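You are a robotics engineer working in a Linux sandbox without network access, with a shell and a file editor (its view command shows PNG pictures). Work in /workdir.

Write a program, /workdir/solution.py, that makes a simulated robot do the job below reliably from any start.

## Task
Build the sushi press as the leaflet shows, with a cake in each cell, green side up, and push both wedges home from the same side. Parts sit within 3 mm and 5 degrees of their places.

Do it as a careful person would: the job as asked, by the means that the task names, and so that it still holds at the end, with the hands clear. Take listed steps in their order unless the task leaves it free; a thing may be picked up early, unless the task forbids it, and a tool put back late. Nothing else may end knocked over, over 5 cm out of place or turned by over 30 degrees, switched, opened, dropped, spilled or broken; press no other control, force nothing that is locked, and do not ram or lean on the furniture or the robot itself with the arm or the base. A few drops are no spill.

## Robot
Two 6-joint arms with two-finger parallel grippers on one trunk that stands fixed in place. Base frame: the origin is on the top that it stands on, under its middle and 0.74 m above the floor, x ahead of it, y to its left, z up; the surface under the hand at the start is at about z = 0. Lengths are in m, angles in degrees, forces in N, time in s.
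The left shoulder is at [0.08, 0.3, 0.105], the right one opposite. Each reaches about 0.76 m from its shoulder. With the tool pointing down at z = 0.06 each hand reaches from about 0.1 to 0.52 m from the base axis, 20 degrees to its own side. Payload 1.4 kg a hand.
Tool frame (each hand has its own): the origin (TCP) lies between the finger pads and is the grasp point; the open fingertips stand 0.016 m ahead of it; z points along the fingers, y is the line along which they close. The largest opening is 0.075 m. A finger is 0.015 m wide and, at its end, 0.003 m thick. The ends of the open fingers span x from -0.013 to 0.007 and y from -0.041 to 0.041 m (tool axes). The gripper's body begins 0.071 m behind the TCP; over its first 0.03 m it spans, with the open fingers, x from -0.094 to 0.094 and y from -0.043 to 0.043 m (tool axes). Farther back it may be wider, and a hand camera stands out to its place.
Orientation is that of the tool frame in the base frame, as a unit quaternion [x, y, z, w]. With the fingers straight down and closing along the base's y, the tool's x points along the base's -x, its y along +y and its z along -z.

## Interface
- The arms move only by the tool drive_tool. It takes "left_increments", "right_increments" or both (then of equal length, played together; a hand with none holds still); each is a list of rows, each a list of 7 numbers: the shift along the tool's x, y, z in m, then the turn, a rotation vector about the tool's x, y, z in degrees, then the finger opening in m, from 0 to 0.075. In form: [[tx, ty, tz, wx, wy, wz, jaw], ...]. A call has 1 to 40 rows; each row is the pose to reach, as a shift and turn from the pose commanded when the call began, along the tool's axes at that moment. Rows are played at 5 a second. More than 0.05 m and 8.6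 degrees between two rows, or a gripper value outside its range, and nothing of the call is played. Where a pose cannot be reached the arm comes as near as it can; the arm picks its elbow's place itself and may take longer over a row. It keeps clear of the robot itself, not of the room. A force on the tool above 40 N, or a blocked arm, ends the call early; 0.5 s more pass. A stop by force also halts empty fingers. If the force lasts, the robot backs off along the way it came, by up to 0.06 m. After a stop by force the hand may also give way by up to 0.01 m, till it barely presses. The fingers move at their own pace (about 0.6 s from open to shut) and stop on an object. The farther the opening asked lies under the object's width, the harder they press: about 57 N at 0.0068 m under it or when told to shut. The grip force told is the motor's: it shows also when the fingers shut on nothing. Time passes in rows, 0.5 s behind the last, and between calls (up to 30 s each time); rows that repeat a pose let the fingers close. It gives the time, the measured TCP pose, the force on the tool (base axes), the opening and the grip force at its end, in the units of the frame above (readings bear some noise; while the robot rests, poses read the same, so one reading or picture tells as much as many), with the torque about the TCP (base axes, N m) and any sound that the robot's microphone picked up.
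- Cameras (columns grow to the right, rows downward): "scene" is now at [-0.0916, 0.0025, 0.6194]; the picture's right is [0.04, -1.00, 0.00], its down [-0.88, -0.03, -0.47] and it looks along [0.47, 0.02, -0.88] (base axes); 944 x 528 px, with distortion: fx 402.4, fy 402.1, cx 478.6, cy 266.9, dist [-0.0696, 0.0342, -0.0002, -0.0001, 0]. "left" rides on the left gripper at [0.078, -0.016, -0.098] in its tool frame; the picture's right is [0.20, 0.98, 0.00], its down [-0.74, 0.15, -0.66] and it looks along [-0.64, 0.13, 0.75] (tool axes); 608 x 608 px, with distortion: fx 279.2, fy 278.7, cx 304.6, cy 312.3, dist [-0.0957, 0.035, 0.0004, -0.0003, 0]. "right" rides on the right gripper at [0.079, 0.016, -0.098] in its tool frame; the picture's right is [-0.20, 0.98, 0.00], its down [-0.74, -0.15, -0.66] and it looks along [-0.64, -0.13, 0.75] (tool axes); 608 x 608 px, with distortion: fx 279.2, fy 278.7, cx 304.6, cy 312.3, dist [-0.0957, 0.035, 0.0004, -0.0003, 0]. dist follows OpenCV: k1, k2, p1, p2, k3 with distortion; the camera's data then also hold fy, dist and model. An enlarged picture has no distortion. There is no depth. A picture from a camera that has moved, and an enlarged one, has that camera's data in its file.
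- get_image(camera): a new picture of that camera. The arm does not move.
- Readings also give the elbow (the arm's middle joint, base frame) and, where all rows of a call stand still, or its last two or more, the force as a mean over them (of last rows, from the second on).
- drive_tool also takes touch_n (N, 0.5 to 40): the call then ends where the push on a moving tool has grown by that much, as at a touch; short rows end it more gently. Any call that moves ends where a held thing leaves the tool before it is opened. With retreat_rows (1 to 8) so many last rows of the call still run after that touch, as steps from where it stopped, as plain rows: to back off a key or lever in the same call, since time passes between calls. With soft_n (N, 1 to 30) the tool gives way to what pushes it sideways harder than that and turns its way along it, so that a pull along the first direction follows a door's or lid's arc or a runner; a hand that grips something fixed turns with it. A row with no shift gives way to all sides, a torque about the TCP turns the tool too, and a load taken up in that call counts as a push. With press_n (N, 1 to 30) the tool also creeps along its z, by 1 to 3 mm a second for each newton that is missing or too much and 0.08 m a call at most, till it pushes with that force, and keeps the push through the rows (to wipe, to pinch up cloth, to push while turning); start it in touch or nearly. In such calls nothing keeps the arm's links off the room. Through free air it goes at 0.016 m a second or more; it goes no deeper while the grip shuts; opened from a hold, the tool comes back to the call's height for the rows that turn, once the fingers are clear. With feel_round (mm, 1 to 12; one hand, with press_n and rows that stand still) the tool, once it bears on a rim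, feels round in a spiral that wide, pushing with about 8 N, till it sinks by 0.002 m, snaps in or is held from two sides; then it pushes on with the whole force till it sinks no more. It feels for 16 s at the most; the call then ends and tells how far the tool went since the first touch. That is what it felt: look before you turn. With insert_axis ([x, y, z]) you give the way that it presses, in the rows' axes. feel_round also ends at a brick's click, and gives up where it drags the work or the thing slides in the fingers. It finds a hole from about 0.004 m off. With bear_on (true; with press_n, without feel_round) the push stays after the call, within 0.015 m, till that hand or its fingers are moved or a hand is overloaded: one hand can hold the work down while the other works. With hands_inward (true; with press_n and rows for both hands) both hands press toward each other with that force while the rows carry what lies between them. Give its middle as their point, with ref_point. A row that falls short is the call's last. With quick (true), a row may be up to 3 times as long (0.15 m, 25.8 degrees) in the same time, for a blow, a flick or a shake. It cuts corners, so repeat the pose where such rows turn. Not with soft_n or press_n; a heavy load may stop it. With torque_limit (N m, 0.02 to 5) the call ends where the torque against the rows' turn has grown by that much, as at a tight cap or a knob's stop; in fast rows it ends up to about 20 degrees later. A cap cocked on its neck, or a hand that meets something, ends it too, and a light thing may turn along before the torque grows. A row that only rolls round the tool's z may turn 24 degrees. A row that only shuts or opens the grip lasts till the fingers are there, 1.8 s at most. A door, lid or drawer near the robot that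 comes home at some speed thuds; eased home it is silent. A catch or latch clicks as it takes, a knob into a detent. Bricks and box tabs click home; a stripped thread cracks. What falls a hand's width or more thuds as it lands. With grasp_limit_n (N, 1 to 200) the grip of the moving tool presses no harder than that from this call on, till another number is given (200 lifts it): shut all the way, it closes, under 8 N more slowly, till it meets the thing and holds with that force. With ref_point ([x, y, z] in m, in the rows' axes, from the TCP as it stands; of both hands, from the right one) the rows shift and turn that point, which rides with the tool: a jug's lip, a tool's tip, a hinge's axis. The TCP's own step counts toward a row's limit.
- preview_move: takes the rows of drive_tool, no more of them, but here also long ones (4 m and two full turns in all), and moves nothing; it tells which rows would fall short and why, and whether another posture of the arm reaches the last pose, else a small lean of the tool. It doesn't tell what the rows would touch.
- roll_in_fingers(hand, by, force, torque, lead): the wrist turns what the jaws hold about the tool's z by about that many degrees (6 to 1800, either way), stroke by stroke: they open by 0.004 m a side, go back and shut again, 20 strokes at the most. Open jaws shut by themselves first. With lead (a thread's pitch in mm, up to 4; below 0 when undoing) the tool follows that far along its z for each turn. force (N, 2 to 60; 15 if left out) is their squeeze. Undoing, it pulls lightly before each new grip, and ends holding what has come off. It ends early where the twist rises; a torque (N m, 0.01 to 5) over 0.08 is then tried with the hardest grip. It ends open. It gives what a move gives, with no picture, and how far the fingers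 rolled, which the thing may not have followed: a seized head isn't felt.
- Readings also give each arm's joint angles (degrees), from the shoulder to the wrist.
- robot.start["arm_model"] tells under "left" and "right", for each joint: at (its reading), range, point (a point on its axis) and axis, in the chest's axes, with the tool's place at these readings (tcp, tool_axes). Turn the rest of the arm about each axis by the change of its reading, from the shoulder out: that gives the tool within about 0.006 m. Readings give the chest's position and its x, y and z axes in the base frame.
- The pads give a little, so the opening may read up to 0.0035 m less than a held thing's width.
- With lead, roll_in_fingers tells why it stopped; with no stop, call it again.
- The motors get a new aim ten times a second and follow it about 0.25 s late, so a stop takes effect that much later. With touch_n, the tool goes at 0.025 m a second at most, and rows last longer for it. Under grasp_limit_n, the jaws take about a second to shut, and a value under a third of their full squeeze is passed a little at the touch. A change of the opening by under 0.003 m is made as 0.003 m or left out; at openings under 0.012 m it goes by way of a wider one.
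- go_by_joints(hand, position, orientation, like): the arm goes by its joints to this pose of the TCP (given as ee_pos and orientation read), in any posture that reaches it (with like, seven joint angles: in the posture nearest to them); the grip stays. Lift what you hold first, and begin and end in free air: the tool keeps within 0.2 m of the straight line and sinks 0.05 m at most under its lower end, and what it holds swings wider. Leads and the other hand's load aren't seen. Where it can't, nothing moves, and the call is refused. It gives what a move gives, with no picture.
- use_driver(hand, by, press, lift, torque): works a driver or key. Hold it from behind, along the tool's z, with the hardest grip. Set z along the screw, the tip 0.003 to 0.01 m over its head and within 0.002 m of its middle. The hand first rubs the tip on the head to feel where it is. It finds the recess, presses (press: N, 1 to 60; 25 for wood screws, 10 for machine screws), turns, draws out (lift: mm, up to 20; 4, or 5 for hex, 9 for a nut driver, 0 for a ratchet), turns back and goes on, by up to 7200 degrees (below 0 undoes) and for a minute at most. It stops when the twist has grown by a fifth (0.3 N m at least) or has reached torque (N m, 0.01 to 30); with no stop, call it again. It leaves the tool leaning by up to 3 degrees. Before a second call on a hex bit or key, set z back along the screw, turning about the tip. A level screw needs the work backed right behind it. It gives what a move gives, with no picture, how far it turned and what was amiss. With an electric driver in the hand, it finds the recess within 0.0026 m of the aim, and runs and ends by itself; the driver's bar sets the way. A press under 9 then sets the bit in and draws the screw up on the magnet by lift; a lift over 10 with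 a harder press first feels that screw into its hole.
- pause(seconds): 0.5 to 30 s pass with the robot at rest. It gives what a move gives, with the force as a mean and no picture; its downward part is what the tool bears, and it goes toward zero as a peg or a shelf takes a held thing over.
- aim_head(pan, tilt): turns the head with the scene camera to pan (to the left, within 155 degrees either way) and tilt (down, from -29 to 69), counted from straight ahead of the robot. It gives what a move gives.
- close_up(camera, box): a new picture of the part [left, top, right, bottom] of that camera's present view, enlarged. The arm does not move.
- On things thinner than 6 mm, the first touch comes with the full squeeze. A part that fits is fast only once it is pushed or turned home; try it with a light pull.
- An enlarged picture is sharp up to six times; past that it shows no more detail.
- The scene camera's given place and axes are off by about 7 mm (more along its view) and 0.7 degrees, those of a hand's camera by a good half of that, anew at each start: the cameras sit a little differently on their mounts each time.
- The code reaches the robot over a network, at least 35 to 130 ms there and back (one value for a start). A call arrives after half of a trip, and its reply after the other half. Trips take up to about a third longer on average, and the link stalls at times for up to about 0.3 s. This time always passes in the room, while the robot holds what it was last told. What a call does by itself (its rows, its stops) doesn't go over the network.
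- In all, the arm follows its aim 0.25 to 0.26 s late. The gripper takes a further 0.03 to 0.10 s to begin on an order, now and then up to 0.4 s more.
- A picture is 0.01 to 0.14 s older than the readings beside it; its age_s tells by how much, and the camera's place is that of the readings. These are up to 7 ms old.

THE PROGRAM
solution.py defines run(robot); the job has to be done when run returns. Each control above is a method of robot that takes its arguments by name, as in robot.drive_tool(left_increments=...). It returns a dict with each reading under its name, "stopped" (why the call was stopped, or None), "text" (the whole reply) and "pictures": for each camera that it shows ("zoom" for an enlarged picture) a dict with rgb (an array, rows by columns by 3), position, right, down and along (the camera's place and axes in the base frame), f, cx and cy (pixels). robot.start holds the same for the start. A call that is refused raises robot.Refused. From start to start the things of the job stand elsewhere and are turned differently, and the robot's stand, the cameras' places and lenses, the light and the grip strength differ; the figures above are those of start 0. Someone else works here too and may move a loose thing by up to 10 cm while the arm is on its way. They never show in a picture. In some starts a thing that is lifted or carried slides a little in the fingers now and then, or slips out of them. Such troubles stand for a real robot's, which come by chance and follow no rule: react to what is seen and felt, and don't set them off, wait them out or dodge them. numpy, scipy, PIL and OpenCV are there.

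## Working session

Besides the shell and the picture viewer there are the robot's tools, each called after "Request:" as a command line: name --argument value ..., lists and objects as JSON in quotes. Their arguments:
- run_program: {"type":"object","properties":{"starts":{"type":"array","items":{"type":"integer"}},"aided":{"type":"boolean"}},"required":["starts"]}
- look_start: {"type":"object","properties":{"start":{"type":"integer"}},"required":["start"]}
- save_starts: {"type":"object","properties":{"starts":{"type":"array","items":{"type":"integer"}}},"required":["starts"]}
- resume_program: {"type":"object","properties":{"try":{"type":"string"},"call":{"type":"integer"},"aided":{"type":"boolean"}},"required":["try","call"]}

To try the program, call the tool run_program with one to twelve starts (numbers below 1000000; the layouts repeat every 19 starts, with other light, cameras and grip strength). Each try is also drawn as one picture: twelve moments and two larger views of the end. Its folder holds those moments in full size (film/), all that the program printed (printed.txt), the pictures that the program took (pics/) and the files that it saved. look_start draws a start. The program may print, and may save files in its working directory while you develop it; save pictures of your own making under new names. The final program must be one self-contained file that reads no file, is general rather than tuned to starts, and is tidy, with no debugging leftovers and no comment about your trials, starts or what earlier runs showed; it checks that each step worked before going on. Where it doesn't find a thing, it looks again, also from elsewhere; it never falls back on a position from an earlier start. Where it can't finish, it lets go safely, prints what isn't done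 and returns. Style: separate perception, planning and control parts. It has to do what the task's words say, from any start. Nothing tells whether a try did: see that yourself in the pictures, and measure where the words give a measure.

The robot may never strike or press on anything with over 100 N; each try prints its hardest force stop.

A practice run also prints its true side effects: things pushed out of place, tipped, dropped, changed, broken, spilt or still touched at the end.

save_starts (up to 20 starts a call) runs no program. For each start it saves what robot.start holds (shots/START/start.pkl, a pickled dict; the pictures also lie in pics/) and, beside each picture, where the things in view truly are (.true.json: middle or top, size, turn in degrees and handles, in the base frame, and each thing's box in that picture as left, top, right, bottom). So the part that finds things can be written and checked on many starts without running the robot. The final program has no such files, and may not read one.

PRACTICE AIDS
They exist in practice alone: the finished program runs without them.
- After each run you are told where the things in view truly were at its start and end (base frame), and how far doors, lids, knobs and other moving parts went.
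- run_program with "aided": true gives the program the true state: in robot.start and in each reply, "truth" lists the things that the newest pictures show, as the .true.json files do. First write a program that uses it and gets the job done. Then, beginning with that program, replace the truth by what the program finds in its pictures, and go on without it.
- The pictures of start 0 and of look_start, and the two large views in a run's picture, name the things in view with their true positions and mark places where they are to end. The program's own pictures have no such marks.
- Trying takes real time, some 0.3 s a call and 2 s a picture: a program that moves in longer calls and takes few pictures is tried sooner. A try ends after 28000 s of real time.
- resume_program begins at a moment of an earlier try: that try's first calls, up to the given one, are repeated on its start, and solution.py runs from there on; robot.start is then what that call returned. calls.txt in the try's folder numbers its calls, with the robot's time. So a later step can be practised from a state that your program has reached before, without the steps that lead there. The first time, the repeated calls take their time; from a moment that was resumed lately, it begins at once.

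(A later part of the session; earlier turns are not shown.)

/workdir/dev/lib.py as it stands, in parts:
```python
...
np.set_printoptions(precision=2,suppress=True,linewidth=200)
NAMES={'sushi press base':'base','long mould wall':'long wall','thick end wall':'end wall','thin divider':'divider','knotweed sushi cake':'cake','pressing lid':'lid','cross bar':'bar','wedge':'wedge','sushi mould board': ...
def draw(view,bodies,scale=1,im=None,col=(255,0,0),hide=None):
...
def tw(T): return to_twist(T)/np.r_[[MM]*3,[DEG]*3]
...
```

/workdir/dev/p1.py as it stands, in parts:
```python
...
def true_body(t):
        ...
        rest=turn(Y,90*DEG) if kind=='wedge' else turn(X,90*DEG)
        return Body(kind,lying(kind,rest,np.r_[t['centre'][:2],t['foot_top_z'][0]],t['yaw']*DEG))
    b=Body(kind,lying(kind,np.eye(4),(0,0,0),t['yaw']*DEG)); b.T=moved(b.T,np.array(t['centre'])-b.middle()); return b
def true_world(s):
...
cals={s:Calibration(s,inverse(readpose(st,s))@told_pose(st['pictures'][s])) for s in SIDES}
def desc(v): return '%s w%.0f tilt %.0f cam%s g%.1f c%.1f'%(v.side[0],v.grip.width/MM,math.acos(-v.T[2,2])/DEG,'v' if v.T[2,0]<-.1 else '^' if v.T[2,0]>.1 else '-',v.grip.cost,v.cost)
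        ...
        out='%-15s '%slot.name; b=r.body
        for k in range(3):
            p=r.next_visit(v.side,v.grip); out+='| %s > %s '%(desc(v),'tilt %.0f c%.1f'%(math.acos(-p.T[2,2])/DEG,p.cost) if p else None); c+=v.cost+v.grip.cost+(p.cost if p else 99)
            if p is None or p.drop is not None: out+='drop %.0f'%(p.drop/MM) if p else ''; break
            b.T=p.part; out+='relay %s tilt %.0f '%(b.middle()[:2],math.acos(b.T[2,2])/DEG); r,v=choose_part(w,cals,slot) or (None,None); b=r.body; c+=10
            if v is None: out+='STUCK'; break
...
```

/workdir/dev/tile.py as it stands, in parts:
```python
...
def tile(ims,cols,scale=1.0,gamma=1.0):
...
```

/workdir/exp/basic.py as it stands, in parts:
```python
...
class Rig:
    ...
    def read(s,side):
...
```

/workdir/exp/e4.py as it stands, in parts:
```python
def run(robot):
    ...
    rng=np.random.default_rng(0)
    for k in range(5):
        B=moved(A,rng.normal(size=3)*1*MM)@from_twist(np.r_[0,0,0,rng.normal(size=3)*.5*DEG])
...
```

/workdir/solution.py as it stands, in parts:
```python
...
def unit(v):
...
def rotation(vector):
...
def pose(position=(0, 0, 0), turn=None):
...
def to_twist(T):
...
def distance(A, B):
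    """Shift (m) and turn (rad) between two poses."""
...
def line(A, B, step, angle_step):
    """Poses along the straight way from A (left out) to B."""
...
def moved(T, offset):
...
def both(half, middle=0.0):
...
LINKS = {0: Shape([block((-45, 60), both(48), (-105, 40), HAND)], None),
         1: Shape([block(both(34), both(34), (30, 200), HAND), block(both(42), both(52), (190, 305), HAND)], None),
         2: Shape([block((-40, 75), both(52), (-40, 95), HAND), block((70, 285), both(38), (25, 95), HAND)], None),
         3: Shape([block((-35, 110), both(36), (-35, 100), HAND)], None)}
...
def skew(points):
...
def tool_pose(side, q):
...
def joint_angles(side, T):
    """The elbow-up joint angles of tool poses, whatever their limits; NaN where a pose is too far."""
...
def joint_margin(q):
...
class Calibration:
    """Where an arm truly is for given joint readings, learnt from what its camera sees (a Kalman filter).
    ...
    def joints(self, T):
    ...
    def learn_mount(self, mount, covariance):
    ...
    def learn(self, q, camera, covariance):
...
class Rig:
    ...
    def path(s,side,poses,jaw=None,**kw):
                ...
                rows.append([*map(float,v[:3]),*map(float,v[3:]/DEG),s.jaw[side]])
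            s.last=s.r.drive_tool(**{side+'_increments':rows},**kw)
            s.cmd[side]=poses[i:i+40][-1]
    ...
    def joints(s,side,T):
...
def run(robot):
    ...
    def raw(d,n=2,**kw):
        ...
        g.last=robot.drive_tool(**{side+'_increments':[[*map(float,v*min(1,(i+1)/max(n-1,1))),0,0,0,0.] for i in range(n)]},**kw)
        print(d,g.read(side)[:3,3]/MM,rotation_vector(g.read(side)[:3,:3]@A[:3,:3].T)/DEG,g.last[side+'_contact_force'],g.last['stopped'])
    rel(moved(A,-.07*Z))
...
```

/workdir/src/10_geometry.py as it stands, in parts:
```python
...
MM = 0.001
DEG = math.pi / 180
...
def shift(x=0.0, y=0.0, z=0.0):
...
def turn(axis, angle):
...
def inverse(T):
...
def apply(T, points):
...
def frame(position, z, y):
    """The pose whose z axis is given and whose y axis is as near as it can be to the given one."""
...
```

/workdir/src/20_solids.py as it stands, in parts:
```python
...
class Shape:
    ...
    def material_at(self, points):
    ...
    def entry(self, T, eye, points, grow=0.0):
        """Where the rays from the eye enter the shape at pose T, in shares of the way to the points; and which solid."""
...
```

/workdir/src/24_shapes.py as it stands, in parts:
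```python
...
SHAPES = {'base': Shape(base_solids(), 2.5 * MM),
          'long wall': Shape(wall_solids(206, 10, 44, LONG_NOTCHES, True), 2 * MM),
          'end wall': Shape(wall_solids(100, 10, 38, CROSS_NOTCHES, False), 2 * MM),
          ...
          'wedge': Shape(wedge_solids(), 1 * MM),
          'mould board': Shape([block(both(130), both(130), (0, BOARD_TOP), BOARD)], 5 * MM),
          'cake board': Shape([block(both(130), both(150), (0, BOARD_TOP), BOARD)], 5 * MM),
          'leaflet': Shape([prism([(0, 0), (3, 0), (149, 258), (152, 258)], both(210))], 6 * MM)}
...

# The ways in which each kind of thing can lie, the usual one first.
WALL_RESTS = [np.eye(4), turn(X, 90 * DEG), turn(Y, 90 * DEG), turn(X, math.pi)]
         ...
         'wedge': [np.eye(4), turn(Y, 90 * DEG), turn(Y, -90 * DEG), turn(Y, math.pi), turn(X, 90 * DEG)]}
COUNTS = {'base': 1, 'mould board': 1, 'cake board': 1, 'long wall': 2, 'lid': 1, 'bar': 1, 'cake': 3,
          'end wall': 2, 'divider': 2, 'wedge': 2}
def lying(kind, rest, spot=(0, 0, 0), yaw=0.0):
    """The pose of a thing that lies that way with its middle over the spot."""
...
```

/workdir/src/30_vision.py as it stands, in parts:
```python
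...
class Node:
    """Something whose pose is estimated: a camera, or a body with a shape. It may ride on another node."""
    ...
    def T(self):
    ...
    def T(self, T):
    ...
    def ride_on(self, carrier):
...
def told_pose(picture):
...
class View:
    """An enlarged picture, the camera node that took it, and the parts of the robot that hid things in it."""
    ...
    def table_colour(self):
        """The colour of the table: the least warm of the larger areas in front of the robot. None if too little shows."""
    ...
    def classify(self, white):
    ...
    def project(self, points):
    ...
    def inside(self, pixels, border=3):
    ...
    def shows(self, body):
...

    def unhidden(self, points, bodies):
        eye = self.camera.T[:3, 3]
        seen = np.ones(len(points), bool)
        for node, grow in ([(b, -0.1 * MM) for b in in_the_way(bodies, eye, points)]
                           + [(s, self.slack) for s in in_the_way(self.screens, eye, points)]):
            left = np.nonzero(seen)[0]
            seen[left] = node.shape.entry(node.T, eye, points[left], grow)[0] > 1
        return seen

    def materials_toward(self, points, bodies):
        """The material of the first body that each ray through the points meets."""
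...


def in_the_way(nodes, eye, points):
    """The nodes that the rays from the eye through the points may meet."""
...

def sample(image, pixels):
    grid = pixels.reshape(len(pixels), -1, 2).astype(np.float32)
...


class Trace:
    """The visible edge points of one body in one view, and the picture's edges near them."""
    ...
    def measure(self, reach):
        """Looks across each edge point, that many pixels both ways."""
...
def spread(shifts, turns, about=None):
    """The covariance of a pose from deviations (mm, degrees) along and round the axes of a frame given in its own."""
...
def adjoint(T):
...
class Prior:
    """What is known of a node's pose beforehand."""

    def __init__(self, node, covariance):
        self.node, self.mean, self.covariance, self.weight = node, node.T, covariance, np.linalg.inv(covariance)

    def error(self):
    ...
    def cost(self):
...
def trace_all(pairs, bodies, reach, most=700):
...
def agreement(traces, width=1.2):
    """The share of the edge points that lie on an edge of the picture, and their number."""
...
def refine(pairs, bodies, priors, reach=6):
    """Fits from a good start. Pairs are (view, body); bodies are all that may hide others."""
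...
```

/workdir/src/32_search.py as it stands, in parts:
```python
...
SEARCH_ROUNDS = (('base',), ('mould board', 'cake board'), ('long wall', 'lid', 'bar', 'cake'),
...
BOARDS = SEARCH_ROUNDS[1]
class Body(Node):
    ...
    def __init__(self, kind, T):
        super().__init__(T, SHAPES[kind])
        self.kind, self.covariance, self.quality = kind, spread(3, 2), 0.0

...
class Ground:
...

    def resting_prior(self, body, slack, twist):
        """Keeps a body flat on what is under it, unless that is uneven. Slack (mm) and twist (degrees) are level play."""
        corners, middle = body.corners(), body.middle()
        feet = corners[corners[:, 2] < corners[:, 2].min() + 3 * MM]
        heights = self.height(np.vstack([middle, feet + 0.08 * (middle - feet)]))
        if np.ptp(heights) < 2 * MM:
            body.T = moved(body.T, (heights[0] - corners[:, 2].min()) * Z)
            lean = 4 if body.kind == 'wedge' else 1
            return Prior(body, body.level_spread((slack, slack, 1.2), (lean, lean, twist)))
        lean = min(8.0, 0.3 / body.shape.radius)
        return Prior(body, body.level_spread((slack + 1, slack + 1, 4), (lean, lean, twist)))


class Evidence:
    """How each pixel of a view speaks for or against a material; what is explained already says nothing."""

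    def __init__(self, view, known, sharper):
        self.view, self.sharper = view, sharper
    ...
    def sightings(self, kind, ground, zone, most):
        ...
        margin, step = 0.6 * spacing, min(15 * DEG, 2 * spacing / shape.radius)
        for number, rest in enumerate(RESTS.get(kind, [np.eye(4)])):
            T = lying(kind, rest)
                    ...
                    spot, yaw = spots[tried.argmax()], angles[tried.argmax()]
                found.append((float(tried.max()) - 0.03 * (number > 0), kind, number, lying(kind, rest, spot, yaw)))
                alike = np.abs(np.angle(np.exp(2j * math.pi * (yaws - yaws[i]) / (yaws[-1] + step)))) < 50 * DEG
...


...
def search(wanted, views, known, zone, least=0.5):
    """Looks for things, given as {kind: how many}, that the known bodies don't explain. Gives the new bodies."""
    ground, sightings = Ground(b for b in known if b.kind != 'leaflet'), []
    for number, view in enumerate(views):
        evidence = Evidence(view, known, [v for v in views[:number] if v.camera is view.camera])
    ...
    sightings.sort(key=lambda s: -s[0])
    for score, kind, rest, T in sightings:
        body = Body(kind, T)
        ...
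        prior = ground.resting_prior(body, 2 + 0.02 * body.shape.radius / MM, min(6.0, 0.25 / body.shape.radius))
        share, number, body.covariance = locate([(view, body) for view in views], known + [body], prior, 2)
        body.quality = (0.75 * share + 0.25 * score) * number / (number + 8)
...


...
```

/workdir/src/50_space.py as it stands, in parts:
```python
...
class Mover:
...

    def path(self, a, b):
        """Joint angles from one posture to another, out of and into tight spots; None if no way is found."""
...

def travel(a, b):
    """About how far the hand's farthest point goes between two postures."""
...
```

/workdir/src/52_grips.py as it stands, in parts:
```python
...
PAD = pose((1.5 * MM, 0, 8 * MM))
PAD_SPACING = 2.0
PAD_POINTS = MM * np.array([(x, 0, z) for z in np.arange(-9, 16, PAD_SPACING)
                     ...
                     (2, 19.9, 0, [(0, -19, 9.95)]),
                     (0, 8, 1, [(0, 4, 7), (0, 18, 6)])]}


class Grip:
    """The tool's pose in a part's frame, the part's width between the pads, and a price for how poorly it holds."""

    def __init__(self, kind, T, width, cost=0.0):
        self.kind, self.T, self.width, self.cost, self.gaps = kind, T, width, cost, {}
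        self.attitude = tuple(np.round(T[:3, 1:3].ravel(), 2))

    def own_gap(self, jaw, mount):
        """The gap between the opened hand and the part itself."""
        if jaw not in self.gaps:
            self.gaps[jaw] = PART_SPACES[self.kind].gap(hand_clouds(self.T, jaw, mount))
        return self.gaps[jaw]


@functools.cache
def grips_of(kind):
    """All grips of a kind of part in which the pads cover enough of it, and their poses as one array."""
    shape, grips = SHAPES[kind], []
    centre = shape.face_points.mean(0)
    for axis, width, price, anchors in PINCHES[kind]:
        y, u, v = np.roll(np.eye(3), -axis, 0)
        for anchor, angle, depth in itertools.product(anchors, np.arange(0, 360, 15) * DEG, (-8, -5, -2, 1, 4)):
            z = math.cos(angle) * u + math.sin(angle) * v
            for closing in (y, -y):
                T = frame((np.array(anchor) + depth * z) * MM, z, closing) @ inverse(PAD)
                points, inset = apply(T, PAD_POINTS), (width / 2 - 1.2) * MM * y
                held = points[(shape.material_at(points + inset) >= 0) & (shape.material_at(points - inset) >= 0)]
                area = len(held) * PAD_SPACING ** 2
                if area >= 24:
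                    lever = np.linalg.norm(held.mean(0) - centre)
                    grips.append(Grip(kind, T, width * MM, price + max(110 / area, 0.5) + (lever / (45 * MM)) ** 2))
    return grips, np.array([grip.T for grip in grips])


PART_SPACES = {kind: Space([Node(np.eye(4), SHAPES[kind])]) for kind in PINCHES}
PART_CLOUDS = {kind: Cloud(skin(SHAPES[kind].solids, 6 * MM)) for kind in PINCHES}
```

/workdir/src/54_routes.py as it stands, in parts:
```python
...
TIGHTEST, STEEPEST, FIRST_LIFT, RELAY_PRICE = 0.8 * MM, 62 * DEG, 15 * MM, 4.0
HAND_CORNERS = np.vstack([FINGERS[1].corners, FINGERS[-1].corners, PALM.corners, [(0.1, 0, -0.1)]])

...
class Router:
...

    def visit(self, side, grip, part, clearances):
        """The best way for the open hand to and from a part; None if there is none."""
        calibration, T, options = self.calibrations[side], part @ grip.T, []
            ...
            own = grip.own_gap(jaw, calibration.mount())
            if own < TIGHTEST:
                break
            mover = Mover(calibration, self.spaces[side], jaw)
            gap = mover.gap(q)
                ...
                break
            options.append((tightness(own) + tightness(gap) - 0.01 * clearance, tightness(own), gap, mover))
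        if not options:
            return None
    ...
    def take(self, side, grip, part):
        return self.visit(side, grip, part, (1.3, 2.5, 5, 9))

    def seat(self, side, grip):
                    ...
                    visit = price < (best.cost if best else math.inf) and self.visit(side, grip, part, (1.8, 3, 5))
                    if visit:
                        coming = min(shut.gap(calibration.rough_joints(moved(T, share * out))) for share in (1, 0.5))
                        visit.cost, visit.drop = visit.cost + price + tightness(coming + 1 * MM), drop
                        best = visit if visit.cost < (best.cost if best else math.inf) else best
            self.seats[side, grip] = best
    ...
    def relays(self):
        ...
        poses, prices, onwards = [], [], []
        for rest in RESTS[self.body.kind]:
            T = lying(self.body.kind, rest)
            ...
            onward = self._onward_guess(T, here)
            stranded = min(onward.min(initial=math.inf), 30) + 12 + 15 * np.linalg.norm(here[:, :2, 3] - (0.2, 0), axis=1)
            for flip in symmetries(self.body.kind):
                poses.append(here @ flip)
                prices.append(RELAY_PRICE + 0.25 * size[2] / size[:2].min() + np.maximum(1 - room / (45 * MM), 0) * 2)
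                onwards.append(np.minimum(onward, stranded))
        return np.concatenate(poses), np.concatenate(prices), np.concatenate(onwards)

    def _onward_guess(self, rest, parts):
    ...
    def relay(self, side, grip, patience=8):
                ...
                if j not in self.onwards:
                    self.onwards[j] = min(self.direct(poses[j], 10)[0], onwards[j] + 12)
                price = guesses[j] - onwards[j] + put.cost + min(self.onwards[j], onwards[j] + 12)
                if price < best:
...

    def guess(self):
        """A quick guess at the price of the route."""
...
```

```bash
cd /workdir && cat > dev/p2.py <<'E'
exec(open('/workdir/dev/p1.py').read().split("if __name__")[0])
s=int(sys.argv[1]); name=sys.argv[2]; spot=np.array(eval(sys.argv[3]))
w=true_world(s)
slot=[x for x in w.slots if x.name==name][0]
b=min([b for b in w.loose() if b.kind==slot.kind],key=lambda b:np.linalg.norm(b.middle()[:2]-spot))
for x in w.slots:
    if x is slot: break
    o=[k for k in w.loose() if k.kind==x.kind and k is not b][0]; o.T=x.poses(w.base)[0]; w.seat(x,o)
print(b.middle()/MM,tw(b.T)[3:],'base',w.base.T[:3,3],tw(w.base.T)[3:])
r=Router(w,cals,b,slot)
for side in SIDES:
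    rough=r.take_strains(side,b.T); o=finite_order(rough); print(side,len(o)); rows=[]
    for i in o:
        g=r.grips[i]; q=cals[side].rough_joints(b.T@g.T); m=Mover(cals[side],r.spaces[side],g.width+5*MM)
        gap,own,_=m.measure(q); T=b.T@g.T
        rows.append((-min(gap,own+MM,g.own_gap(m.jaw,m.mount)),'w%.0f tilt %.0f x %s rough %.1f gap %.1f own %.1f part %.1f q %s'%(g.width/MM,math.acos(-T[2,2])/DEG,T[:3,0],rough[i],gap/MM,own/MM,g.own_gap(m.jaw,m.mount)/MM,np.round(q/DEG))))
    for x in sorted(rows)[:5]: print('  ',x[1])
E
python3 dev/p2.py 0 'right end wall' '(.15,.34)'; python3 dev/p2.py 7 'right end wall' '(.62,.36)'; python3 dev/p2.py 10 'right wedge' '(.53,-.3)';  python3 dev/p2.py 18 'right wedge' '(.49,-.14)'; python3 dev/tile.py 2 0.9 0.8 shots/7/pics/000_scene.png shots/18/pics/000_scene.png shots/10/pics/000_right.png shots/18/pics/000_right.png
```

```text
[151. 340.   5.] [ 65.31 -75.13 -75.13] base [0.33 0.01 0.  ] [  0.   0. -85.]
left 80
   w38 tilt 0 x [-0.14 -0.99 -0.  ] rough 1.4 gap -0.6 own -1.6 part 2.5 q [ 41. -30.  61.  59.   0. -41.]
   w38 tilt 0 x [-0.14 -0.99 -0.  ] rough 2.5 gap 0.2 own -1.6 part 2.5 q [ 41. -30.  60.  60.   0. -41.]
   w38 tilt 15 x [-0.13 -0.96  0.26] rough 1.9 gap -0.7 own -1.2 part 2.5 q [ 48. -17.  58.  61.  -8. -33.]
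   w38 tilt 15 x [-0.13 -0.96  0.26] rough 1.9 gap -0.7 own 4.2 part 2.5 q [ 51. -13.  55.  61.  -8. -30.]
   w38 tilt 15 x [-0.13 -0.96  0.26] rough 1.4 gap -1.0 own -1.7 part 2.5 q [ 48. -16.  58.  60.  -8. -33.]
right 4
   w38 tilt 45 x [-0.1  -0.7  -0.71] rough 2.6 gap -13.9 own 30.0 part 2.5 q [ 82.  59. -40.  26.   0.  -0.]
   w38 tilt 45 x [-0.1  -0.7  -0.71] rough 2.7 gap -14.2 own 30.0 part 2.5 q [ 82.  67. -55.  33.   0.  -0.]
   w38 tilt 45 x [-0.1  -0.7  -0.71] rough 3.0 gap -14.9 own 30.0 part 2.5 q [ 82.  53. -30.  21.   0.  -0.]
   w38 tilt 45 x [-0.1  -0.7  -0.71] rough 4.2 gap -15.2 own 30.0 part 2.5 q [ 82.  46. -17.  15.   0.  -0.]
[617. 364.  19.] [  0.   0. -67.] base [ 0.38 -0.04  0.  ] [  0.   0. -90.]
left 3
   w55 tilt 30 x [-0.8  -0.34 -0.5 ] rough 2.9 gap 2.2 own 30.0 part -4.7 q [  5.  51. -32.  43.   9. -16.]
   w55 tilt 30 x [-0.8  -0.34 -0.5 ] rough 2.9 gap 0.3 own 30.0 part -5.0 q [  5.  51. -33.  43.   9. -16.]
   w55 tilt 45 x [-0.65 -0.28 -0.71] rough 3.3 gap -8.0 own 30.0 part -4.9 q [  3.  38.  -3.  12.  14. -14.]
right 0
[ 530.  -299.     6.9] [ 64.1   72.45 -64.1 ] base [ 0.38 -0.14  0.  ] [  0.   0. -90.]
left 0
right 9
   w20 tilt 30 x [-0.86 -0.11 -0.5 ] rough 1.3 gap -4.5 own 30.0 part 2.5 q [-1. 25. 11. 24.  4. -7.]
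   w20 tilt 30 x [-0.86 -0.11 -0.5 ] rough 1.7 gap -4.7 own 30.0 part 2.5 q [-1. 24. 11. 25.  4. -7.]
   w20 tilt 45 x [-0.7  -0.09 -0.71] rough 2.0 gap -7.2 own 30.0 part 2.5 q [-2. 16. 31. -2.  6. -6.]
   w20 tilt 45 x [-0.7  -0.09 -0.71] rough 1.7 gap -7.6 own 30.0 part 2.5 q [-2. 17. 31. -2.  6. -6.]
   w20 tilt 15 x [-0.96 -0.12 -0.26] rough 1.4 gap -10.3 own 30.0 part 2.5 q [ -0.  38. -13.  50.   2.  -7.]
[ 486. -136.   10.] [ 0.  0. 54.] base [ 0.38 -0.03  0.  ] [  0.   0. -87.]
left 23
   w8 tilt 30 x [-0.7   0.51 -0.5 ] rough 2.7 gap -11.0 own 30.0 part 2.5 q [-47.  63. -54.  52.   5.  -9.]
   w8 tilt 30 x [-0.7   0.51 -0.5 ] rough 3.5 gap -11.8 own 30.0 part 2.5 q [-47.  62. -53.  52.   5.  -9.]
   w14 tilt 45 x [-0.57  0.42 -0.71] rough 2.0 gap -13.2 own 30.0 part 2.5 q [-47.  55. -35.  25.   8.  -8.]
   w14 tilt 45 x [-0.57  0.42 -0.71] rough 1.6 gap -13.7 own 30.0 part 2.5 q [-47.  55. -33.  24.   8.  -8.]
   w14 tilt 45 x [-0.57  0.42 -0.71] rough 1.9 gap -13.8 own 30.0 part 2.5 q [-47.  54. -32.  24.   8.  -8.]
right 109
   w8 tilt 0 x [-0.81  0.59 -0.  ] rough 2.7 gap -5.6 own 30.0 part 2.5 q [ 18.  49. -32.  73.  -0.  54.]
   w14 tilt 15 x [-0.78  0.57 -0.26] rough 1.0 gap -5.8 own 30.0 part 2.5 q [ 19.  45. -26.  62. -12.  54.]
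   w14 tilt 15 x [-0.78  0.57 -0.26] rough 1.2 gap -5.8 own 30.0 part 2.5 q [ 19.  45. -26.  63. -12.  54.]
   w14 tilt 15 x [-0.78  0.57 -0.26] rough 0.7 gap -6.0 own 30.0 part 2.5 q [ 19.  44. -24.  61. -12.  54.]
   w14 tilt 15 x [-0.78  0.57 -0.26] rough 0.8 gap -6.1 own 30.0 part 2.5 q [ 19.  44. -25.  62. -12.  54.]
```

View /workdir/dev/a.png

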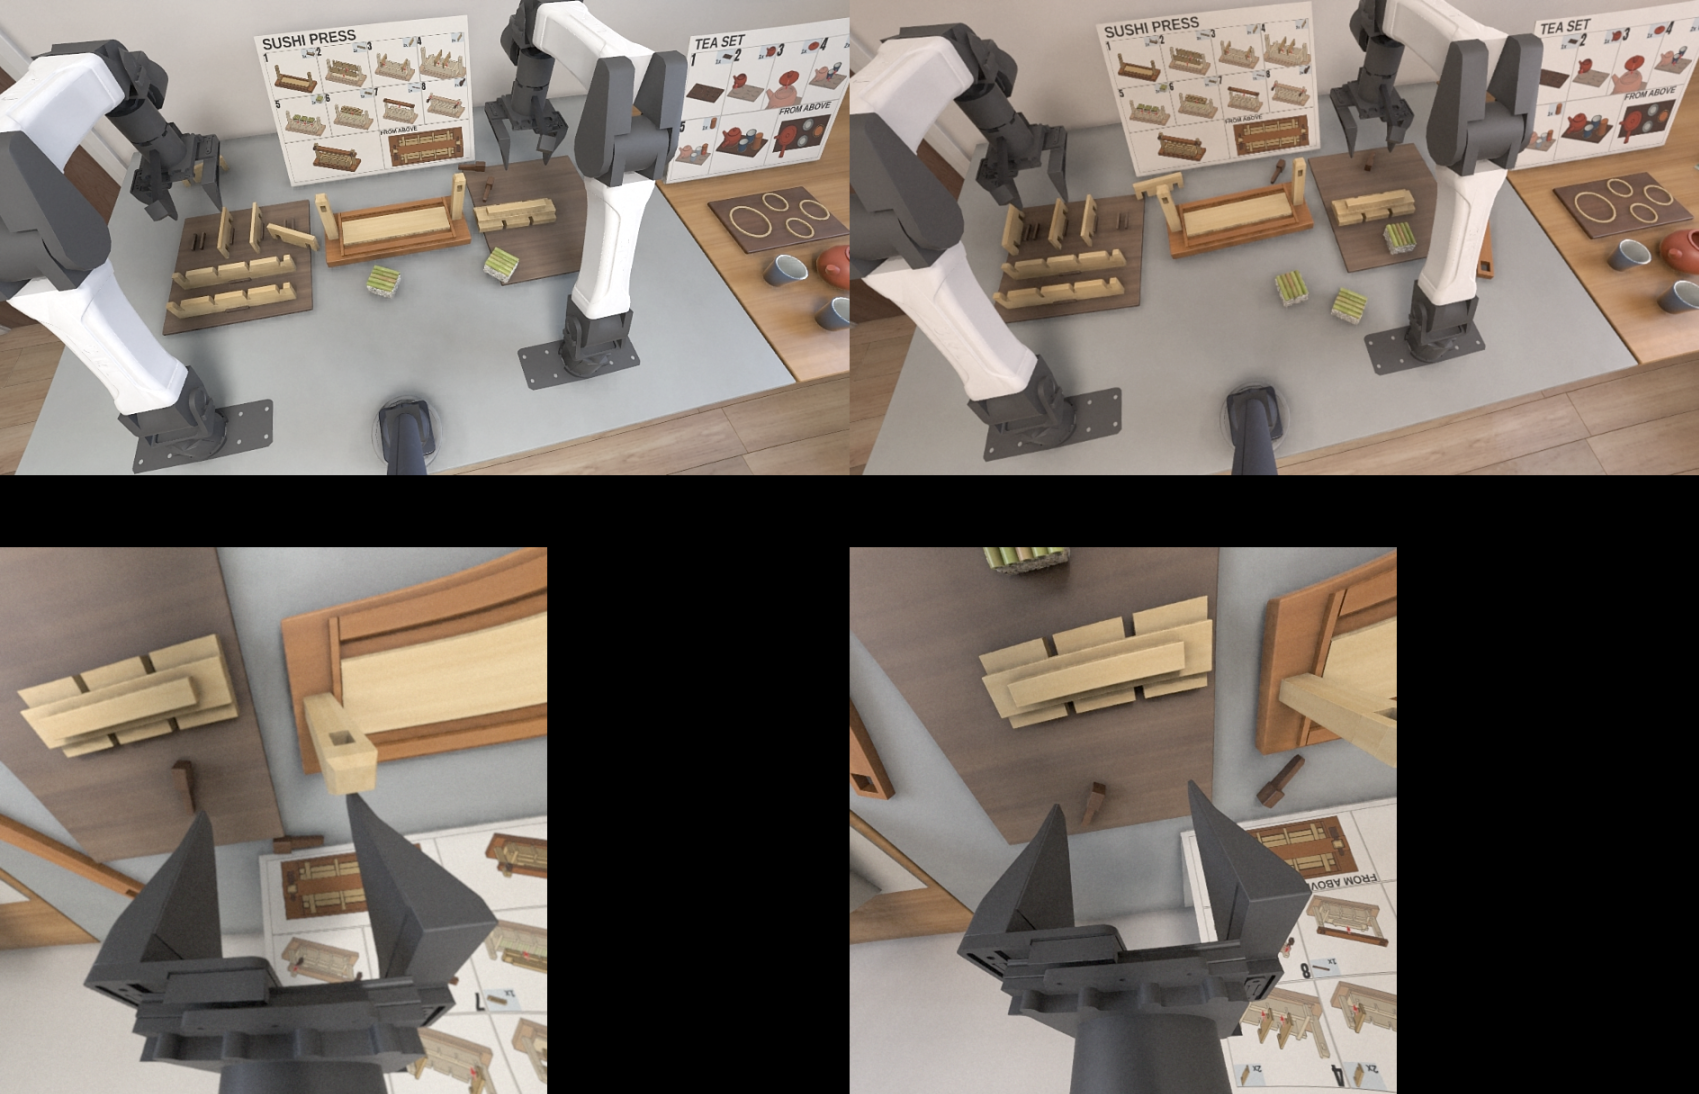

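```bash
cd /workdir && python3 - <<'E'
s=open('src/52_grips.py').read()
def rep(a,b):
    global s
    assert s.count(a)==1,(a,s.count(a)); s=s.replace(a,b)
a=s.index('class Grip:'); b=s.index('PART_SPACES = ')
s=s[:a]+'''class Grip:
    """The tool's pose in a part's frame, and the part's width between the pads."""

    def __init__(self, kind, T, width):
        self.kind, self.T, self.width, self.gaps = kind, T, width, {}

    def own_gap(self, jaw, mount):
        """The gap between the opened hand and the part itself."""
        if jaw not in self.gaps:
            self.gaps[jaw] = PART_SPACES[self.kind].gap(hand_clouds(self.T, jaw, mount))
        return self.gaps[jaw]


class Pinch(Grip):
    """A planned grip on a pair of faces, with a price for how poorly it holds.

    The hand may come askew (lean and twist, about its x and z); the part then turns as the pads close, into `square`.
    """

    def __init__(self, kind, faces, square, askew=(0.0, 0.0)):
        axis, width, price = faces[:3]
        super().__init__(kind, square @ PAD @ turn(X, askew[0]) @ turn(Z, askew[1]) @ OFF_PAD if any(askew) else square, width * MM)
        self.faces, self.square, self.askew = faces, square, np.array(askew)
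        self.attitude = tuple(np.round(square[:3, 1:3].ravel(), 2))
        shape, points = SHAPES[kind], apply(self.T, PAD_POINTS)
        closing = self.T[:3, 1] / self.T[axis, 1]
        points = points + np.outer(square[axis, 3] - points[:, axis], closing)
        inset = (width / 2 - 1.2) * MM * closing
        held = points[(shape.material_at(points + inset) >= 0) & (shape.material_at(points - inset) >= 0)]
        area, self.cost = len(held) * PAD_SPACING ** 2, math.inf
        if area >= 24 and np.abs(askew).max() < 38 * DEG:
            lever = np.linalg.norm(held.mean(0) - shape.face_points.mean(0))
            self.cost = (price + max(110 / area, 0.5) + (lever / (45 * MM)) ** 2
                         + (askew[0] / (20 * DEG)) ** 2 + (askew[1] * shape.radius / (15 * MM)) ** 2)

    def varied(self, rng, scale):
        x, z, spin, lean, twist = rng.normal(size=5) * scale * (5 * MM, 2 * MM, 7 * DEG, 10 * DEG, 12 * DEG)
        return Pinch(self.kind, self.faces, self.square @ PAD @ shift(x, 0, z) @ turn(Y, spin) @ OFF_PAD, self.askew + (lean, twist))


@functools.cache
def grips_of(kind):
    """The square grips of a kind of part in which the pads cover enough of it, and their poses as one array."""
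    grips = []
    for faces in PINCHES[kind]:
        y, u, v = np.roll(np.eye(3), -faces[0], 0)
        for anchor, angle, depth in itertools.product(faces[3], np.arange(0, 360, 15) * DEG, (-8, -5, -2, 1, 4)):
            z = math.cos(angle) * u + math.sin(angle) * v
            grips += [Pinch(kind, faces, frame((np.array(anchor) + depth * z) * MM, z, closing) @ OFF_PAD) for closing in (y, -y)]
    grips = [grip for grip in grips if grip.cost < math.inf]
    return grips, np.array([grip.T for grip in grips])


'''+s[b:]
rep("PAD_SPACING = 2.0","OFF_PAD = inverse(PAD)\nPAD_SPACING = 2.0")
rep("(0, 8, 1, [(0, 4, 7), (0, 18, 6)])]}","(0, 8, 1, [(0, 4, 7), (0, 18, 6)]),\n                     (1, 60, 1, [(0, 0, 5)])]}")
open('src/52_grips.py','w').write(s)

s=open('src/54_routes.py').read()
rep('''    def visit(self, side, grip, part, clearances):''','''    def visit(self, side, grip, part, clearances, care=0.4):''')
rep('''        """The best way for the open hand to and from a part; None if there is none."""''','''        """The best way for the open hand to and from a part; None if there is none. Care weighs the gap to the part."""''')
rep('''            if own < TIGHTEST:
                break
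''','''            if own < TIGHTEST:
                continue
''')
rep('''            options.append((tightness(own) + tightness(gap) - 0.01 * clearance, tightness(own), gap, mover))
''','''            options.append((care * tightness(own) + tightness(gap) - 0.01 * clearance, care * tightness(own), gap, mover))
            if own > 8 * MM:
                break
''')
rep("return self.visit(side, grip, part, (1.3, 2.5, 5, 9))","return self.visit(side, grip, part, TAKING_CLEARANCES, 1.0)")
rep("HAND_CORNERS =","TAKING_CLEARANCES = (1.3, 2.5, 4, 6, 9, 13)\nHAND_CORNERS =")
rep('''    def guess(self):''','''    def improvise(self):
        """For a part that no listed grip takes well: varies the grips, skewing them too, till one has room."""
        rng, part, ranked = np.random.default_rng(0), self.body.T, []
        upright = [grip for grip in self.grips if (part @ grip.T)[2, 2] < -0.45]
        for scale, count in ((1.7, 1500), (1, 250), (0.7, 200), (0.5, 200), (0.3, 150), (0.2, 150)):
            parents = [(side, grip) for _, side, grip in ranked[:12]] or list(itertools.product(SIDES, upright))
            for i in rng.integers(len(parents), size=count):
                side, grip = parents[i][0], parents[i][1].varied(rng, scale)
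                ranked.append((self._shortfall(side, grip), side, grip))
            ranked.sort(key=lambda entry: entry[0])
        takes = [(price, self.take(side, grip, part)) for price, side, grip in ranked[:30] if price < math.inf]
        return min(((price + take.cost, take) for price, take in takes if take), key=lambda t: t[0], default=(0, None))[1]

    def _shortfall(self, side, grip):
        """The price of taking the part with a grip, which goes on rising where the hand would collide."""
        calibration, T = self.calibrations[side], self.body.T @ grip.T
        price = grip.cost + strain(calibration, T[None], 2 * FIRST_LIFT * Z)[0]
        for clearance in TAKING_CLEARANCES if price < math.inf else ():
            jaw = min(grip.width + 2 * clearance * MM, WIDEST)
            if grip.own_gap(jaw, calibration.mount()) > 2 * MM:
                gap = Mover(calibration, self.spaces[side], jaw).gap(calibration.rough_joints(T))
                return price + 2 * tightness(max(gap, TIGHTEST)) + max(TIGHTEST - gap, 0) / (0.4 * MM)
        return math.inf

    def guess(self):''')
rep('''        if visit:
            return router, visit
    return None
''','''        if visit is None or visit.cost > 3.5:
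            rival = router.improvise()
            visit = rival if rival and (visit is None or rival.cost < visit.cost - 1) else visit
        if visit:
            return router, visit
    return None
''')
rep('''            stranded = min(onward.min(initial=math.inf), 30) + 12 + 15 * np.linalg.norm(here[:, :2, 3] - (0.2, 0), axis=1)
''','''            remote = np.linalg.norm(here[:, :2, 3] - (0.19, self.world.home[1] / 2), axis=1)
            stranded = min(onward.min(initial=math.inf), 30) + 12 + 15 * remote
''')
rep("prices.append(RELAY_PRICE + 0.25 * size[2] / size[:2].min() + np.maximum(1 - room / (45 * MM), 0) * 2)","prices.append(RELAY_PRICE + 0.25 * size[2] / size[:2].min() + 2 * np.maximum(1 - room / (45 * MM), 0) + 3 * remote)")
open('src/54_routes.py','w').write(s)
s=open('dev/p1.py').read()
s=s.replace("out+='| %s > %s '%(desc(v),","out+='| %s > %s '%(desc(v)+(str(np.round(v.grip.askew/DEG)) if v.grip.askew.any() else ''),")
s=s.replace("p=r.next_visit(v.side,v.grip);","p=r.next_visit(v.side,Grip(b.kind,v.grip.square,v.grip.width));").replace("range(3)","range(5)")
s=s.replace("t['yaw']*DEG))\n    b=Body","(t['yaw']+(90 if kind=='wedge' else 0))*DEG))\n    b=Body")
open('dev/p1.py','w').write(s)
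E
(SHOW=6.5 python3 dev/p1.py 0 7 8 > /tmp/a.txt 2>&1 &  SHOW=6.5 python3 dev/p1.py 10 17 18 > /tmp/b.txt 2>&1; wait); cat /tmp/a.txt /tmp/b.txt | cut -c1-420
```

```text
== layout 0 [0.33 0.01] {}
   right end wall  | l w38 tilt 15 cam^ g3.6 c2.3[-0.  1.] > tilt 15 c0.0 relay [0.16 0.01] tilt 90 | l w38 tilt 15 cam^ g1.8 c0.5 > tilt 15 c0.5 relay [0.16 0.01] tilt 90 | l w38 tilt 15 cam^ g1.8 c0.5 > tilt 15 c0.5 relay [0.16 0.01] tilt 90 | l w38 tilt 15 cam^ g1.8 c0.5 > tilt 15 c0.5 relay [0.16 0.01] tilt 90 | l w38 tilt 15 cam^ g1.8 c0.5 > tilt 15 c0.5 relay [0.16 0.01] tilt 90  87.8s
   right wedge     | r w14 tilt 15 camv g0.7 c0.4 > tilt 15 c0.4 relay [0.16 0.01] tilt 0 | l w14 tilt 45 camv g0.7 c0.1 > tilt 45 c0.8 drop 0 5.5s
== layout 7 [ 0.38 -0.04] {}
   right end wall  | l w10 tilt 23 cam^ g0.7 c0.0[8. 0.] > tilt 21 c0.0 relay [0.16 0.01] tilt 0 | r w10 tilt 15 camv g1.7 c0.0 > tilt 15 c2.7 drop 4 28.2s
   right wedge     | r w14 tilt 0 cam- g1.4 c1.5 > tilt 0 c0.0 relay [ 0.2  -0.04] tilt 0 | r w14 tilt 15 camv g0.7 c0.1 > tilt 15 c0.4 drop 0 3.3s
== layout 8 [ 0.38 -0.03] {}
   left end wall   | l w38 tilt 15 camv g2.4 c0.5 > tilt 15 c0.5 relay [ 0.2  -0.03] tilt 90 | r w38 tilt 45 camv g1.8 c2.0 > tilt 45 c0.9 relay [ 0.09 -0.08] tilt 90 | r w10 tilt 45 cam^ g1.1 c0.0 > tilt 45 c4.0 drop 8 21.1s
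   left wedge      | r w14 tilt 0 cam- g0.7 c0.4 > tilt 0 c0.1 relay [ 0.2  -0.03] tilt 0 | l w14 tilt 15 camv g0.7 c0.1 > tilt 15 c0.4 drop 0 3.2s
== layout 10 [ 0.38 -0.14] {}
   right wedge NO PLAN [array([ 0.53, -0.3 ,  0.01])]
== layout 17 [ 0.33 -0.04] {}
   right end wall  | l w38 tilt 15 camv g2.2 c0.5 > tilt 15 c0.5 relay [0.16 0.01] tilt 90 | l w38 tilt 15 cam^ g1.8 c0.5 > tilt 15 c0.5 relay [0.16 0.01] tilt 90 | l w38 tilt 15 cam^ g1.8 c0.5 > tilt 15 c0.5 relay [0.16 0.01] tilt 90 | l w38 tilt 15 cam^ g1.8 c0.5 > tilt 15 c0.5 relay [0.16 0.01] tilt 90 | l w38 tilt 15 cam^ g1.8 c0.5 > tilt 15 c0.5 relay [0.16 0.01] tilt 90  70.7s
== layout 18 [ 0.38 -0.03] {}
   right wedge     | r w14 tilt 16 camv g1.1 c0.1[ 1. 15.] > tilt 16 c0.0 relay [ 0.2  -0.03] tilt 0 | r w14 tilt 15 camv g0.7 c0.1 > tilt 15 c0.4 drop 0 12.4s
```

```bash
cd /workdir && python3 - <<'E'
def edit(f):
    global s,fn
    fn=f; s=open(f).read()
def rep(a,b):
    global s
    assert s.count(a)==1,(a,s.count(a)); s=s.replace(a,b); open(fn,'w').write(s)
def cut(a,b,new):
    global s
    i=s.index(a); j=s.index(b,i) if b else len(s); s=s[:i]+new+s[j:]; open(fn,'w').write(s)
edit('src/24_shapes.py')
cut('# The ways in which','COUNTS =','''# The ways in which each kind of part can lie, the usual one first, with the quarter turns that it takes to right it.
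UPRIGHT, ON_FACE, ON_END, OVERTURNED = np.eye(4), turn(X, 90 * DEG), turn(Y, 90 * DEG), turn(X, math.pi)
WALL_RESTS = [(UPRIGHT, 0), (ON_FACE, 2), (ON_END, 1), (OVERTURNED, 2)]
RESTS = {'long wall': WALL_RESTS, 'end wall': WALL_RESTS, 'divider': WALL_RESTS,
         'cake': [(UPRIGHT, 0), (ON_FACE, 1), (ON_END, 1), (OVERTURNED, 2)],
         'lid': WALL_RESTS + [(turn(X, 131 * DEG), 3)],
         'bar': [(UPRIGHT, 0), (ON_FACE, 2)],
         'wedge': [(UPRIGHT, 0), (ON_END, 1), (inverse(ON_END), 1), (turn(Y, math.pi), 2), (ON_FACE, 1)]}
''')
edit('src/30_vision.py')
rep('''    def __init__(self, node, covariance):
        self.node, self.mean, self.covariance, self.weight = node, node.T, covariance, np.linalg.inv(covariance)
''','''    def __init__(self, node, covariance, mean=None):
        self.node, self.covariance, self.weight = node, covariance, np.linalg.inv(covariance)
        self.mean = node.T if mean is None else mean
''')
cut('    def unhidden(self, points, bodies):','    def materials_toward','''    def unhidden(self, points, bodies):
        eye = self.camera.T[:3, 3]
        seen = in_sight(eye, points, bodies, -0.1 * MM)
        seen[seen] = in_sight(eye, points[seen], self.screens, self.slack)
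        return seen

''')
rep('''def sample(image, pixels):''','''def in_sight(eye, points, nodes, grow):
    """Which points the nodes, grown by that much, leave in sight of the eye."""
    seen = np.ones(len(points), bool)
    for node in in_the_way(nodes, eye, points):
        seen[seen] = node.shape.entry(node.T, eye, points[seen], grow)[0] > 1
    return seen


def sample(image, pixels):''')
edit('src/32_search.py')
rep("for number, rest in enumerate(RESTS.get(kind, [np.eye(4)])):","for rest, turns in RESTS.get(kind, [(UPRIGHT, 0)]):")
rep("found.append((float(tried.max()) - 0.03 * (number > 0), kind, number, lying(kind, rest, spot, yaw)))","found.append((float(tried.max()) - 0.03 * (turns > 0), kind, lying(kind, rest, spot, yaw)))")
rep("for score, kind, rest, T in sightings:","for score, kind, T in sightings:")
rep("self.kind, self.covariance, self.quality = kind, spread(3, 2), 0.0","self.kind, self.quality, self.rested = kind, 0.0, []")
rep("share, number, body.covariance = locate(","share, number, _ = locate(")
cut('    def resting_prior','class Evidence','''    def resting_prior(self, body, slack, twist):
        """Keeps a body flat on what is under it, unless that is uneven. Slack (mm) and twist (degrees) are level play."""
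        middle, up = body.middle(), body.T[:3, np.abs(body.T[2, :3]).argmax()]
        lean = skew(up * np.sign(up[2])) @ Z
        level = pose(middle, rotation(lean)) @ pose(-middle) @ body.T
        corners = apply(level, body.shape.corners)
        bottom = corners[:, 2].min()
        feet = corners[corners[:, 2] < bottom + 3 * MM]
        heights = self.height(np.vstack([middle, feet + 0.08 * (middle - feet)]))
        if np.ptp(heights) < 2 * MM and np.linalg.norm(lean) < 7 * DEG and abs(heights[0] - bottom) < 12 * MM:
            play = 3 if body.kind == 'wedge' else 0.5
            return Prior(body, body.level_spread((slack, slack, 0.6), (play, play, twist)), moved(level, (heights[0] - bottom) * Z))
        play = min(8.0, 0.3 / body.shape.radius)
        return Prior(body, body.level_spread((slack + 1, slack + 1, 4), (play, play, twist)))


''')
edit('src/54_routes.py')
rep("for rest in RESTS[self.body.kind]:","for rest, turns in RESTS[self.body.kind]:")
rep("stranded = min(onward.min(initial=math.inf), 30) + 12 + 15 * remote","stranded = 16 + 10 * turns + 15 * remote")
rep('''        return np.concatenate(poses), np.concatenate(prices), np.concatenate(onwards)
''','''        poses, prices = np.concatenate(poses), np.concatenate(prices)
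        for T in self.body.rested:
            alike = np.abs((poses[:, :3, :3] * T[:3, :3]).sum(1)).min(1) > math.cos(40 * DEG)
            prices = prices + 8 * (alike & (np.linalg.norm(poses[:, :3, 3] - T[:3, 3], axis=1) < 0.08))
        return poses, prices, np.concatenate(onwards)
''')
rep("self.onwards[j] = min(self.direct(poses[j], 10)[0], onwards[j] + 12)","self.onwards[j] = min(self.direct(poses[j], 10)[0], onwards[j] + 5)")
rep("put.cost + min(self.onwards[j], onwards[j] + 12)","put.cost + self.onwards[j]")
edit('src/50_space.py')
cut('    def path(self, a, b):','def travel','''    def path(self, a, b, margins):
        """Joint angles from one posture to another, out of and into tight spots; None if no way is found."""
        for margin in margins:
            leave, enter = self.way_out(a, margin), self.way_out(b, margin)
            middle = leave and enter and self.connect(leave[-1], enter[-1], margin)
            if middle:
                return leave[:-1] + middle + enter[-2::-1]
        return None

    def viewpoints(self, target, reaches, hiders, count):
        """Free postures in which the hand's camera sees a point, above the fingers in its picture."""
        rng = np.random.default_rng(2)
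        angles = rng.uniform((-180, 125, -180), (180, 178, 180), (3000, 3))
        cameras = np.tile(np.eye(4), (len(angles), 1, 1))
        cameras[:, :3, :3] = Rotation.from_euler('ZYZ', angles, degrees=True).as_matrix()
        cameras[:, :3, 3] = target - cameras[:, :3, 2] * rng.uniform(*reaches, (len(angles), 1))
        qs = self.calibration.rough_joints(cameras @ turn(X, -20 * DEG) @ inverse(self.mount))
        fit = joint_margin(qs) > 6 * DEG
        return list(itertools.islice((q for q, T in zip(qs[fit], cameras[fit])
                                      if in_sight(T[:3, 3], target[None], hiders, 0.0)[0] and self.is_free(q, 26 * MM)), count))


''')
edit('dev/p1.py')
rep("b.T=p.part;","b.T=p.part; b.rested.append(b.T);")
E
cat > src/60_arms.py <<'E'

# ======================================================================================
# Control: the arms
# ======================================================================================
ROW_SHIFT, ROW_TURN, LEG_ROWS = 40 * MM, 8 * DEG, 18


class Trouble(Exception):
    """A step did not work."""


class Rig:
    """The robot and its latest readings."""

    def __init__(self, robot):
        self.robot, self.readings = robot, dict(robot.start)

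    def call(self, control, **arguments):
        try:
            reply = getattr(self.robot, control)(**arguments)
        except self.robot.Refused as refusal:
            raise Trouble(f'{control} was refused: {refusal}') from None
        self.readings.update(reply)
        return reply


def legs(side, path):
    """Cuts a path of joint angles at its corners into legs of tool poses, each of which sets off and ends gently."""
    qs = [path[0]]
    for a, b in zip(path, path[1:]):
        count = math.ceil(travel(a, b) / (10 * MM) - 1e-6)
        qs += [a + (b - a) * (i + 1) / count for i in range(count)]
    poses, steps = [tool_pose(side, q) for q in qs], np.diff(qs, axis=0)
    rows = np.cumsum([0] + [max(*np.divide(distance(A, B), (ROW_SHIFT, ROW_TURN)), np.abs(step).max() / ROW_TURN)
                            for A, B, step in zip(poses, poses[1:], steps)])
    corners = [i + 1 for i, (u, v) in enumerate(zip(steps, steps[1:])) if unit(u) @ unit(v) < math.cos(25 * DEG)]
    ends = rows[[0] + corners + [-1]]
    for begin, end in zip(ends, ends[1:]):
        cuts = np.linspace(begin, end, math.ceil((end - begin) / LEG_ROWS) + 1)
        for first, last in zip(cuts, cuts[1:]):
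            shares = np.linspace(0, 1, math.ceil(1.5 * (last - first)) + 3)[1:]
            stations = first + (last - first) * shares ** 2 * (3 - 2 * shares)
            yield [tool_pose(side, q) for q in np.transpose([np.interp(stations, rows, joint) for joint in np.transpose(qs)])]


class Arm:
    """One arm: where it reads that it is, where it truly is, what it holds, and its moves."""

    def __init__(self, rig, side):
        self.rig, self.side, self.jaw = rig, side, WIDEST
        self.calibration = Calibration(side, inverse(self._told_tool()) @ told_pose(rig.robot.start['pictures'][side]))
        self.camera, self.calibrated = Node(np.eye(4)), False
        self.held, self.held_width = None, 0.0
        self.update(self._told_tool())

    def _told_tool(self):
        readings = self.rig.readings
        return pose(readings[f'{self.side}_ee_pos'], Rotation.from_quat(readings[f'{self.side}_orientation']).as_matrix())

    def update(self, reading):
        self.reading, self.q = reading, joint_angles(self.side, reading)
        self.camera.T = self.calibration.tool(self.q) @ self.calibration.mount()

    def tool(self):
        return self.camera.T @ inverse(self.calibration.mount())

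    def width(self):
        return self.rig.readings[f'{self.side}_gripper_width']

    def grip(self):
        return Grip(self.held.kind, inverse(self.held.T) @ self.tool(), self.held_width)

    def nodes(self):
        return arm_nodes(self.calibration, self.q, self.width())

    def mover(self, space):
        load = self.held and (inverse(self.tool()) @ self.held.T, PART_CLOUDS[self.held.kind])
        return Mover(self.calibration, space, max(self.jaw, self.width()), load)

    def drive(self, poses, **options):
        """Plays tool poses as the arm would read them; gives the reason if it was stopped."""
        twists = [to_twist(inverse(self.reading) @ T) for T in poses]
        rows = [[*map(float, v[:3]), *map(float, v[3:] / DEG), float(self.jaw)] for v in twists]
        stopped = self.rig.call('drive_tool', **{f'{self.side}_increments': rows}, **options)['stopped']
        self.update(self._told_tool())
        if self.held and self.width() < self.held_width - max(4.5 * MM, 0.25 * self.held_width):
            raise Trouble(f'the {self.held.kind} has slipped from the fingers')
        return stopped

    def follow(self, path):
        for leg in legs(self.side, path):
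            stopped = self.drive(leg)
            if stopped:
                raise Trouble(f'the {self.side} arm was stopped: {stopped}')

    def slide(self, T, **options):
        """Moves the tool straight to a true pose; gives the reason if it was stopped."""
        q = self.calibration.joints(T)
        if joint_margin(q) < -1.5 * DEG:
            raise Trouble(f'a pose is beyond the reach of the {self.side} arm')
        goal = tool_pose(self.side, q)
        length, angle = distance(self.reading, goal)
        return self.drive(line(self.reading, goal, max(8 * MM, length / 38), max(3 * DEG, angle / 38)) + [goal], **options)

    def feel_to(self, T, force):
        """Slides toward a pose till it is there or something is in the way; gives the distance left."""
        left = distance(self.tool(), T)[0]
        for _ in range(8):
            stopped, before = self.slide(T, touch_n=force), left
            left = distance(self.tool(), T)[0]
            if not stopped or before - left < 1 * MM or left < 1 * MM:
                break
        return left

    def set_jaw(self, jaw, **options):
        self.jaw = jaw
        for _ in range(5):
            before = self.width()
            self.drive([self.reading], **options)
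            if abs(self.width() - jaw) < 1 * MM or abs(self.width() - before) < 0.4 * MM:
                break

    def take_hold(self, body, grip):
        """Notes that a body sits in the fingers as a square grip has it."""
        body.T = self.tool() @ inverse(grip.square)
        body.ride_on(self.camera)
        self.held, self.held_width = body, grip.width

    def let_go(self, jaw):
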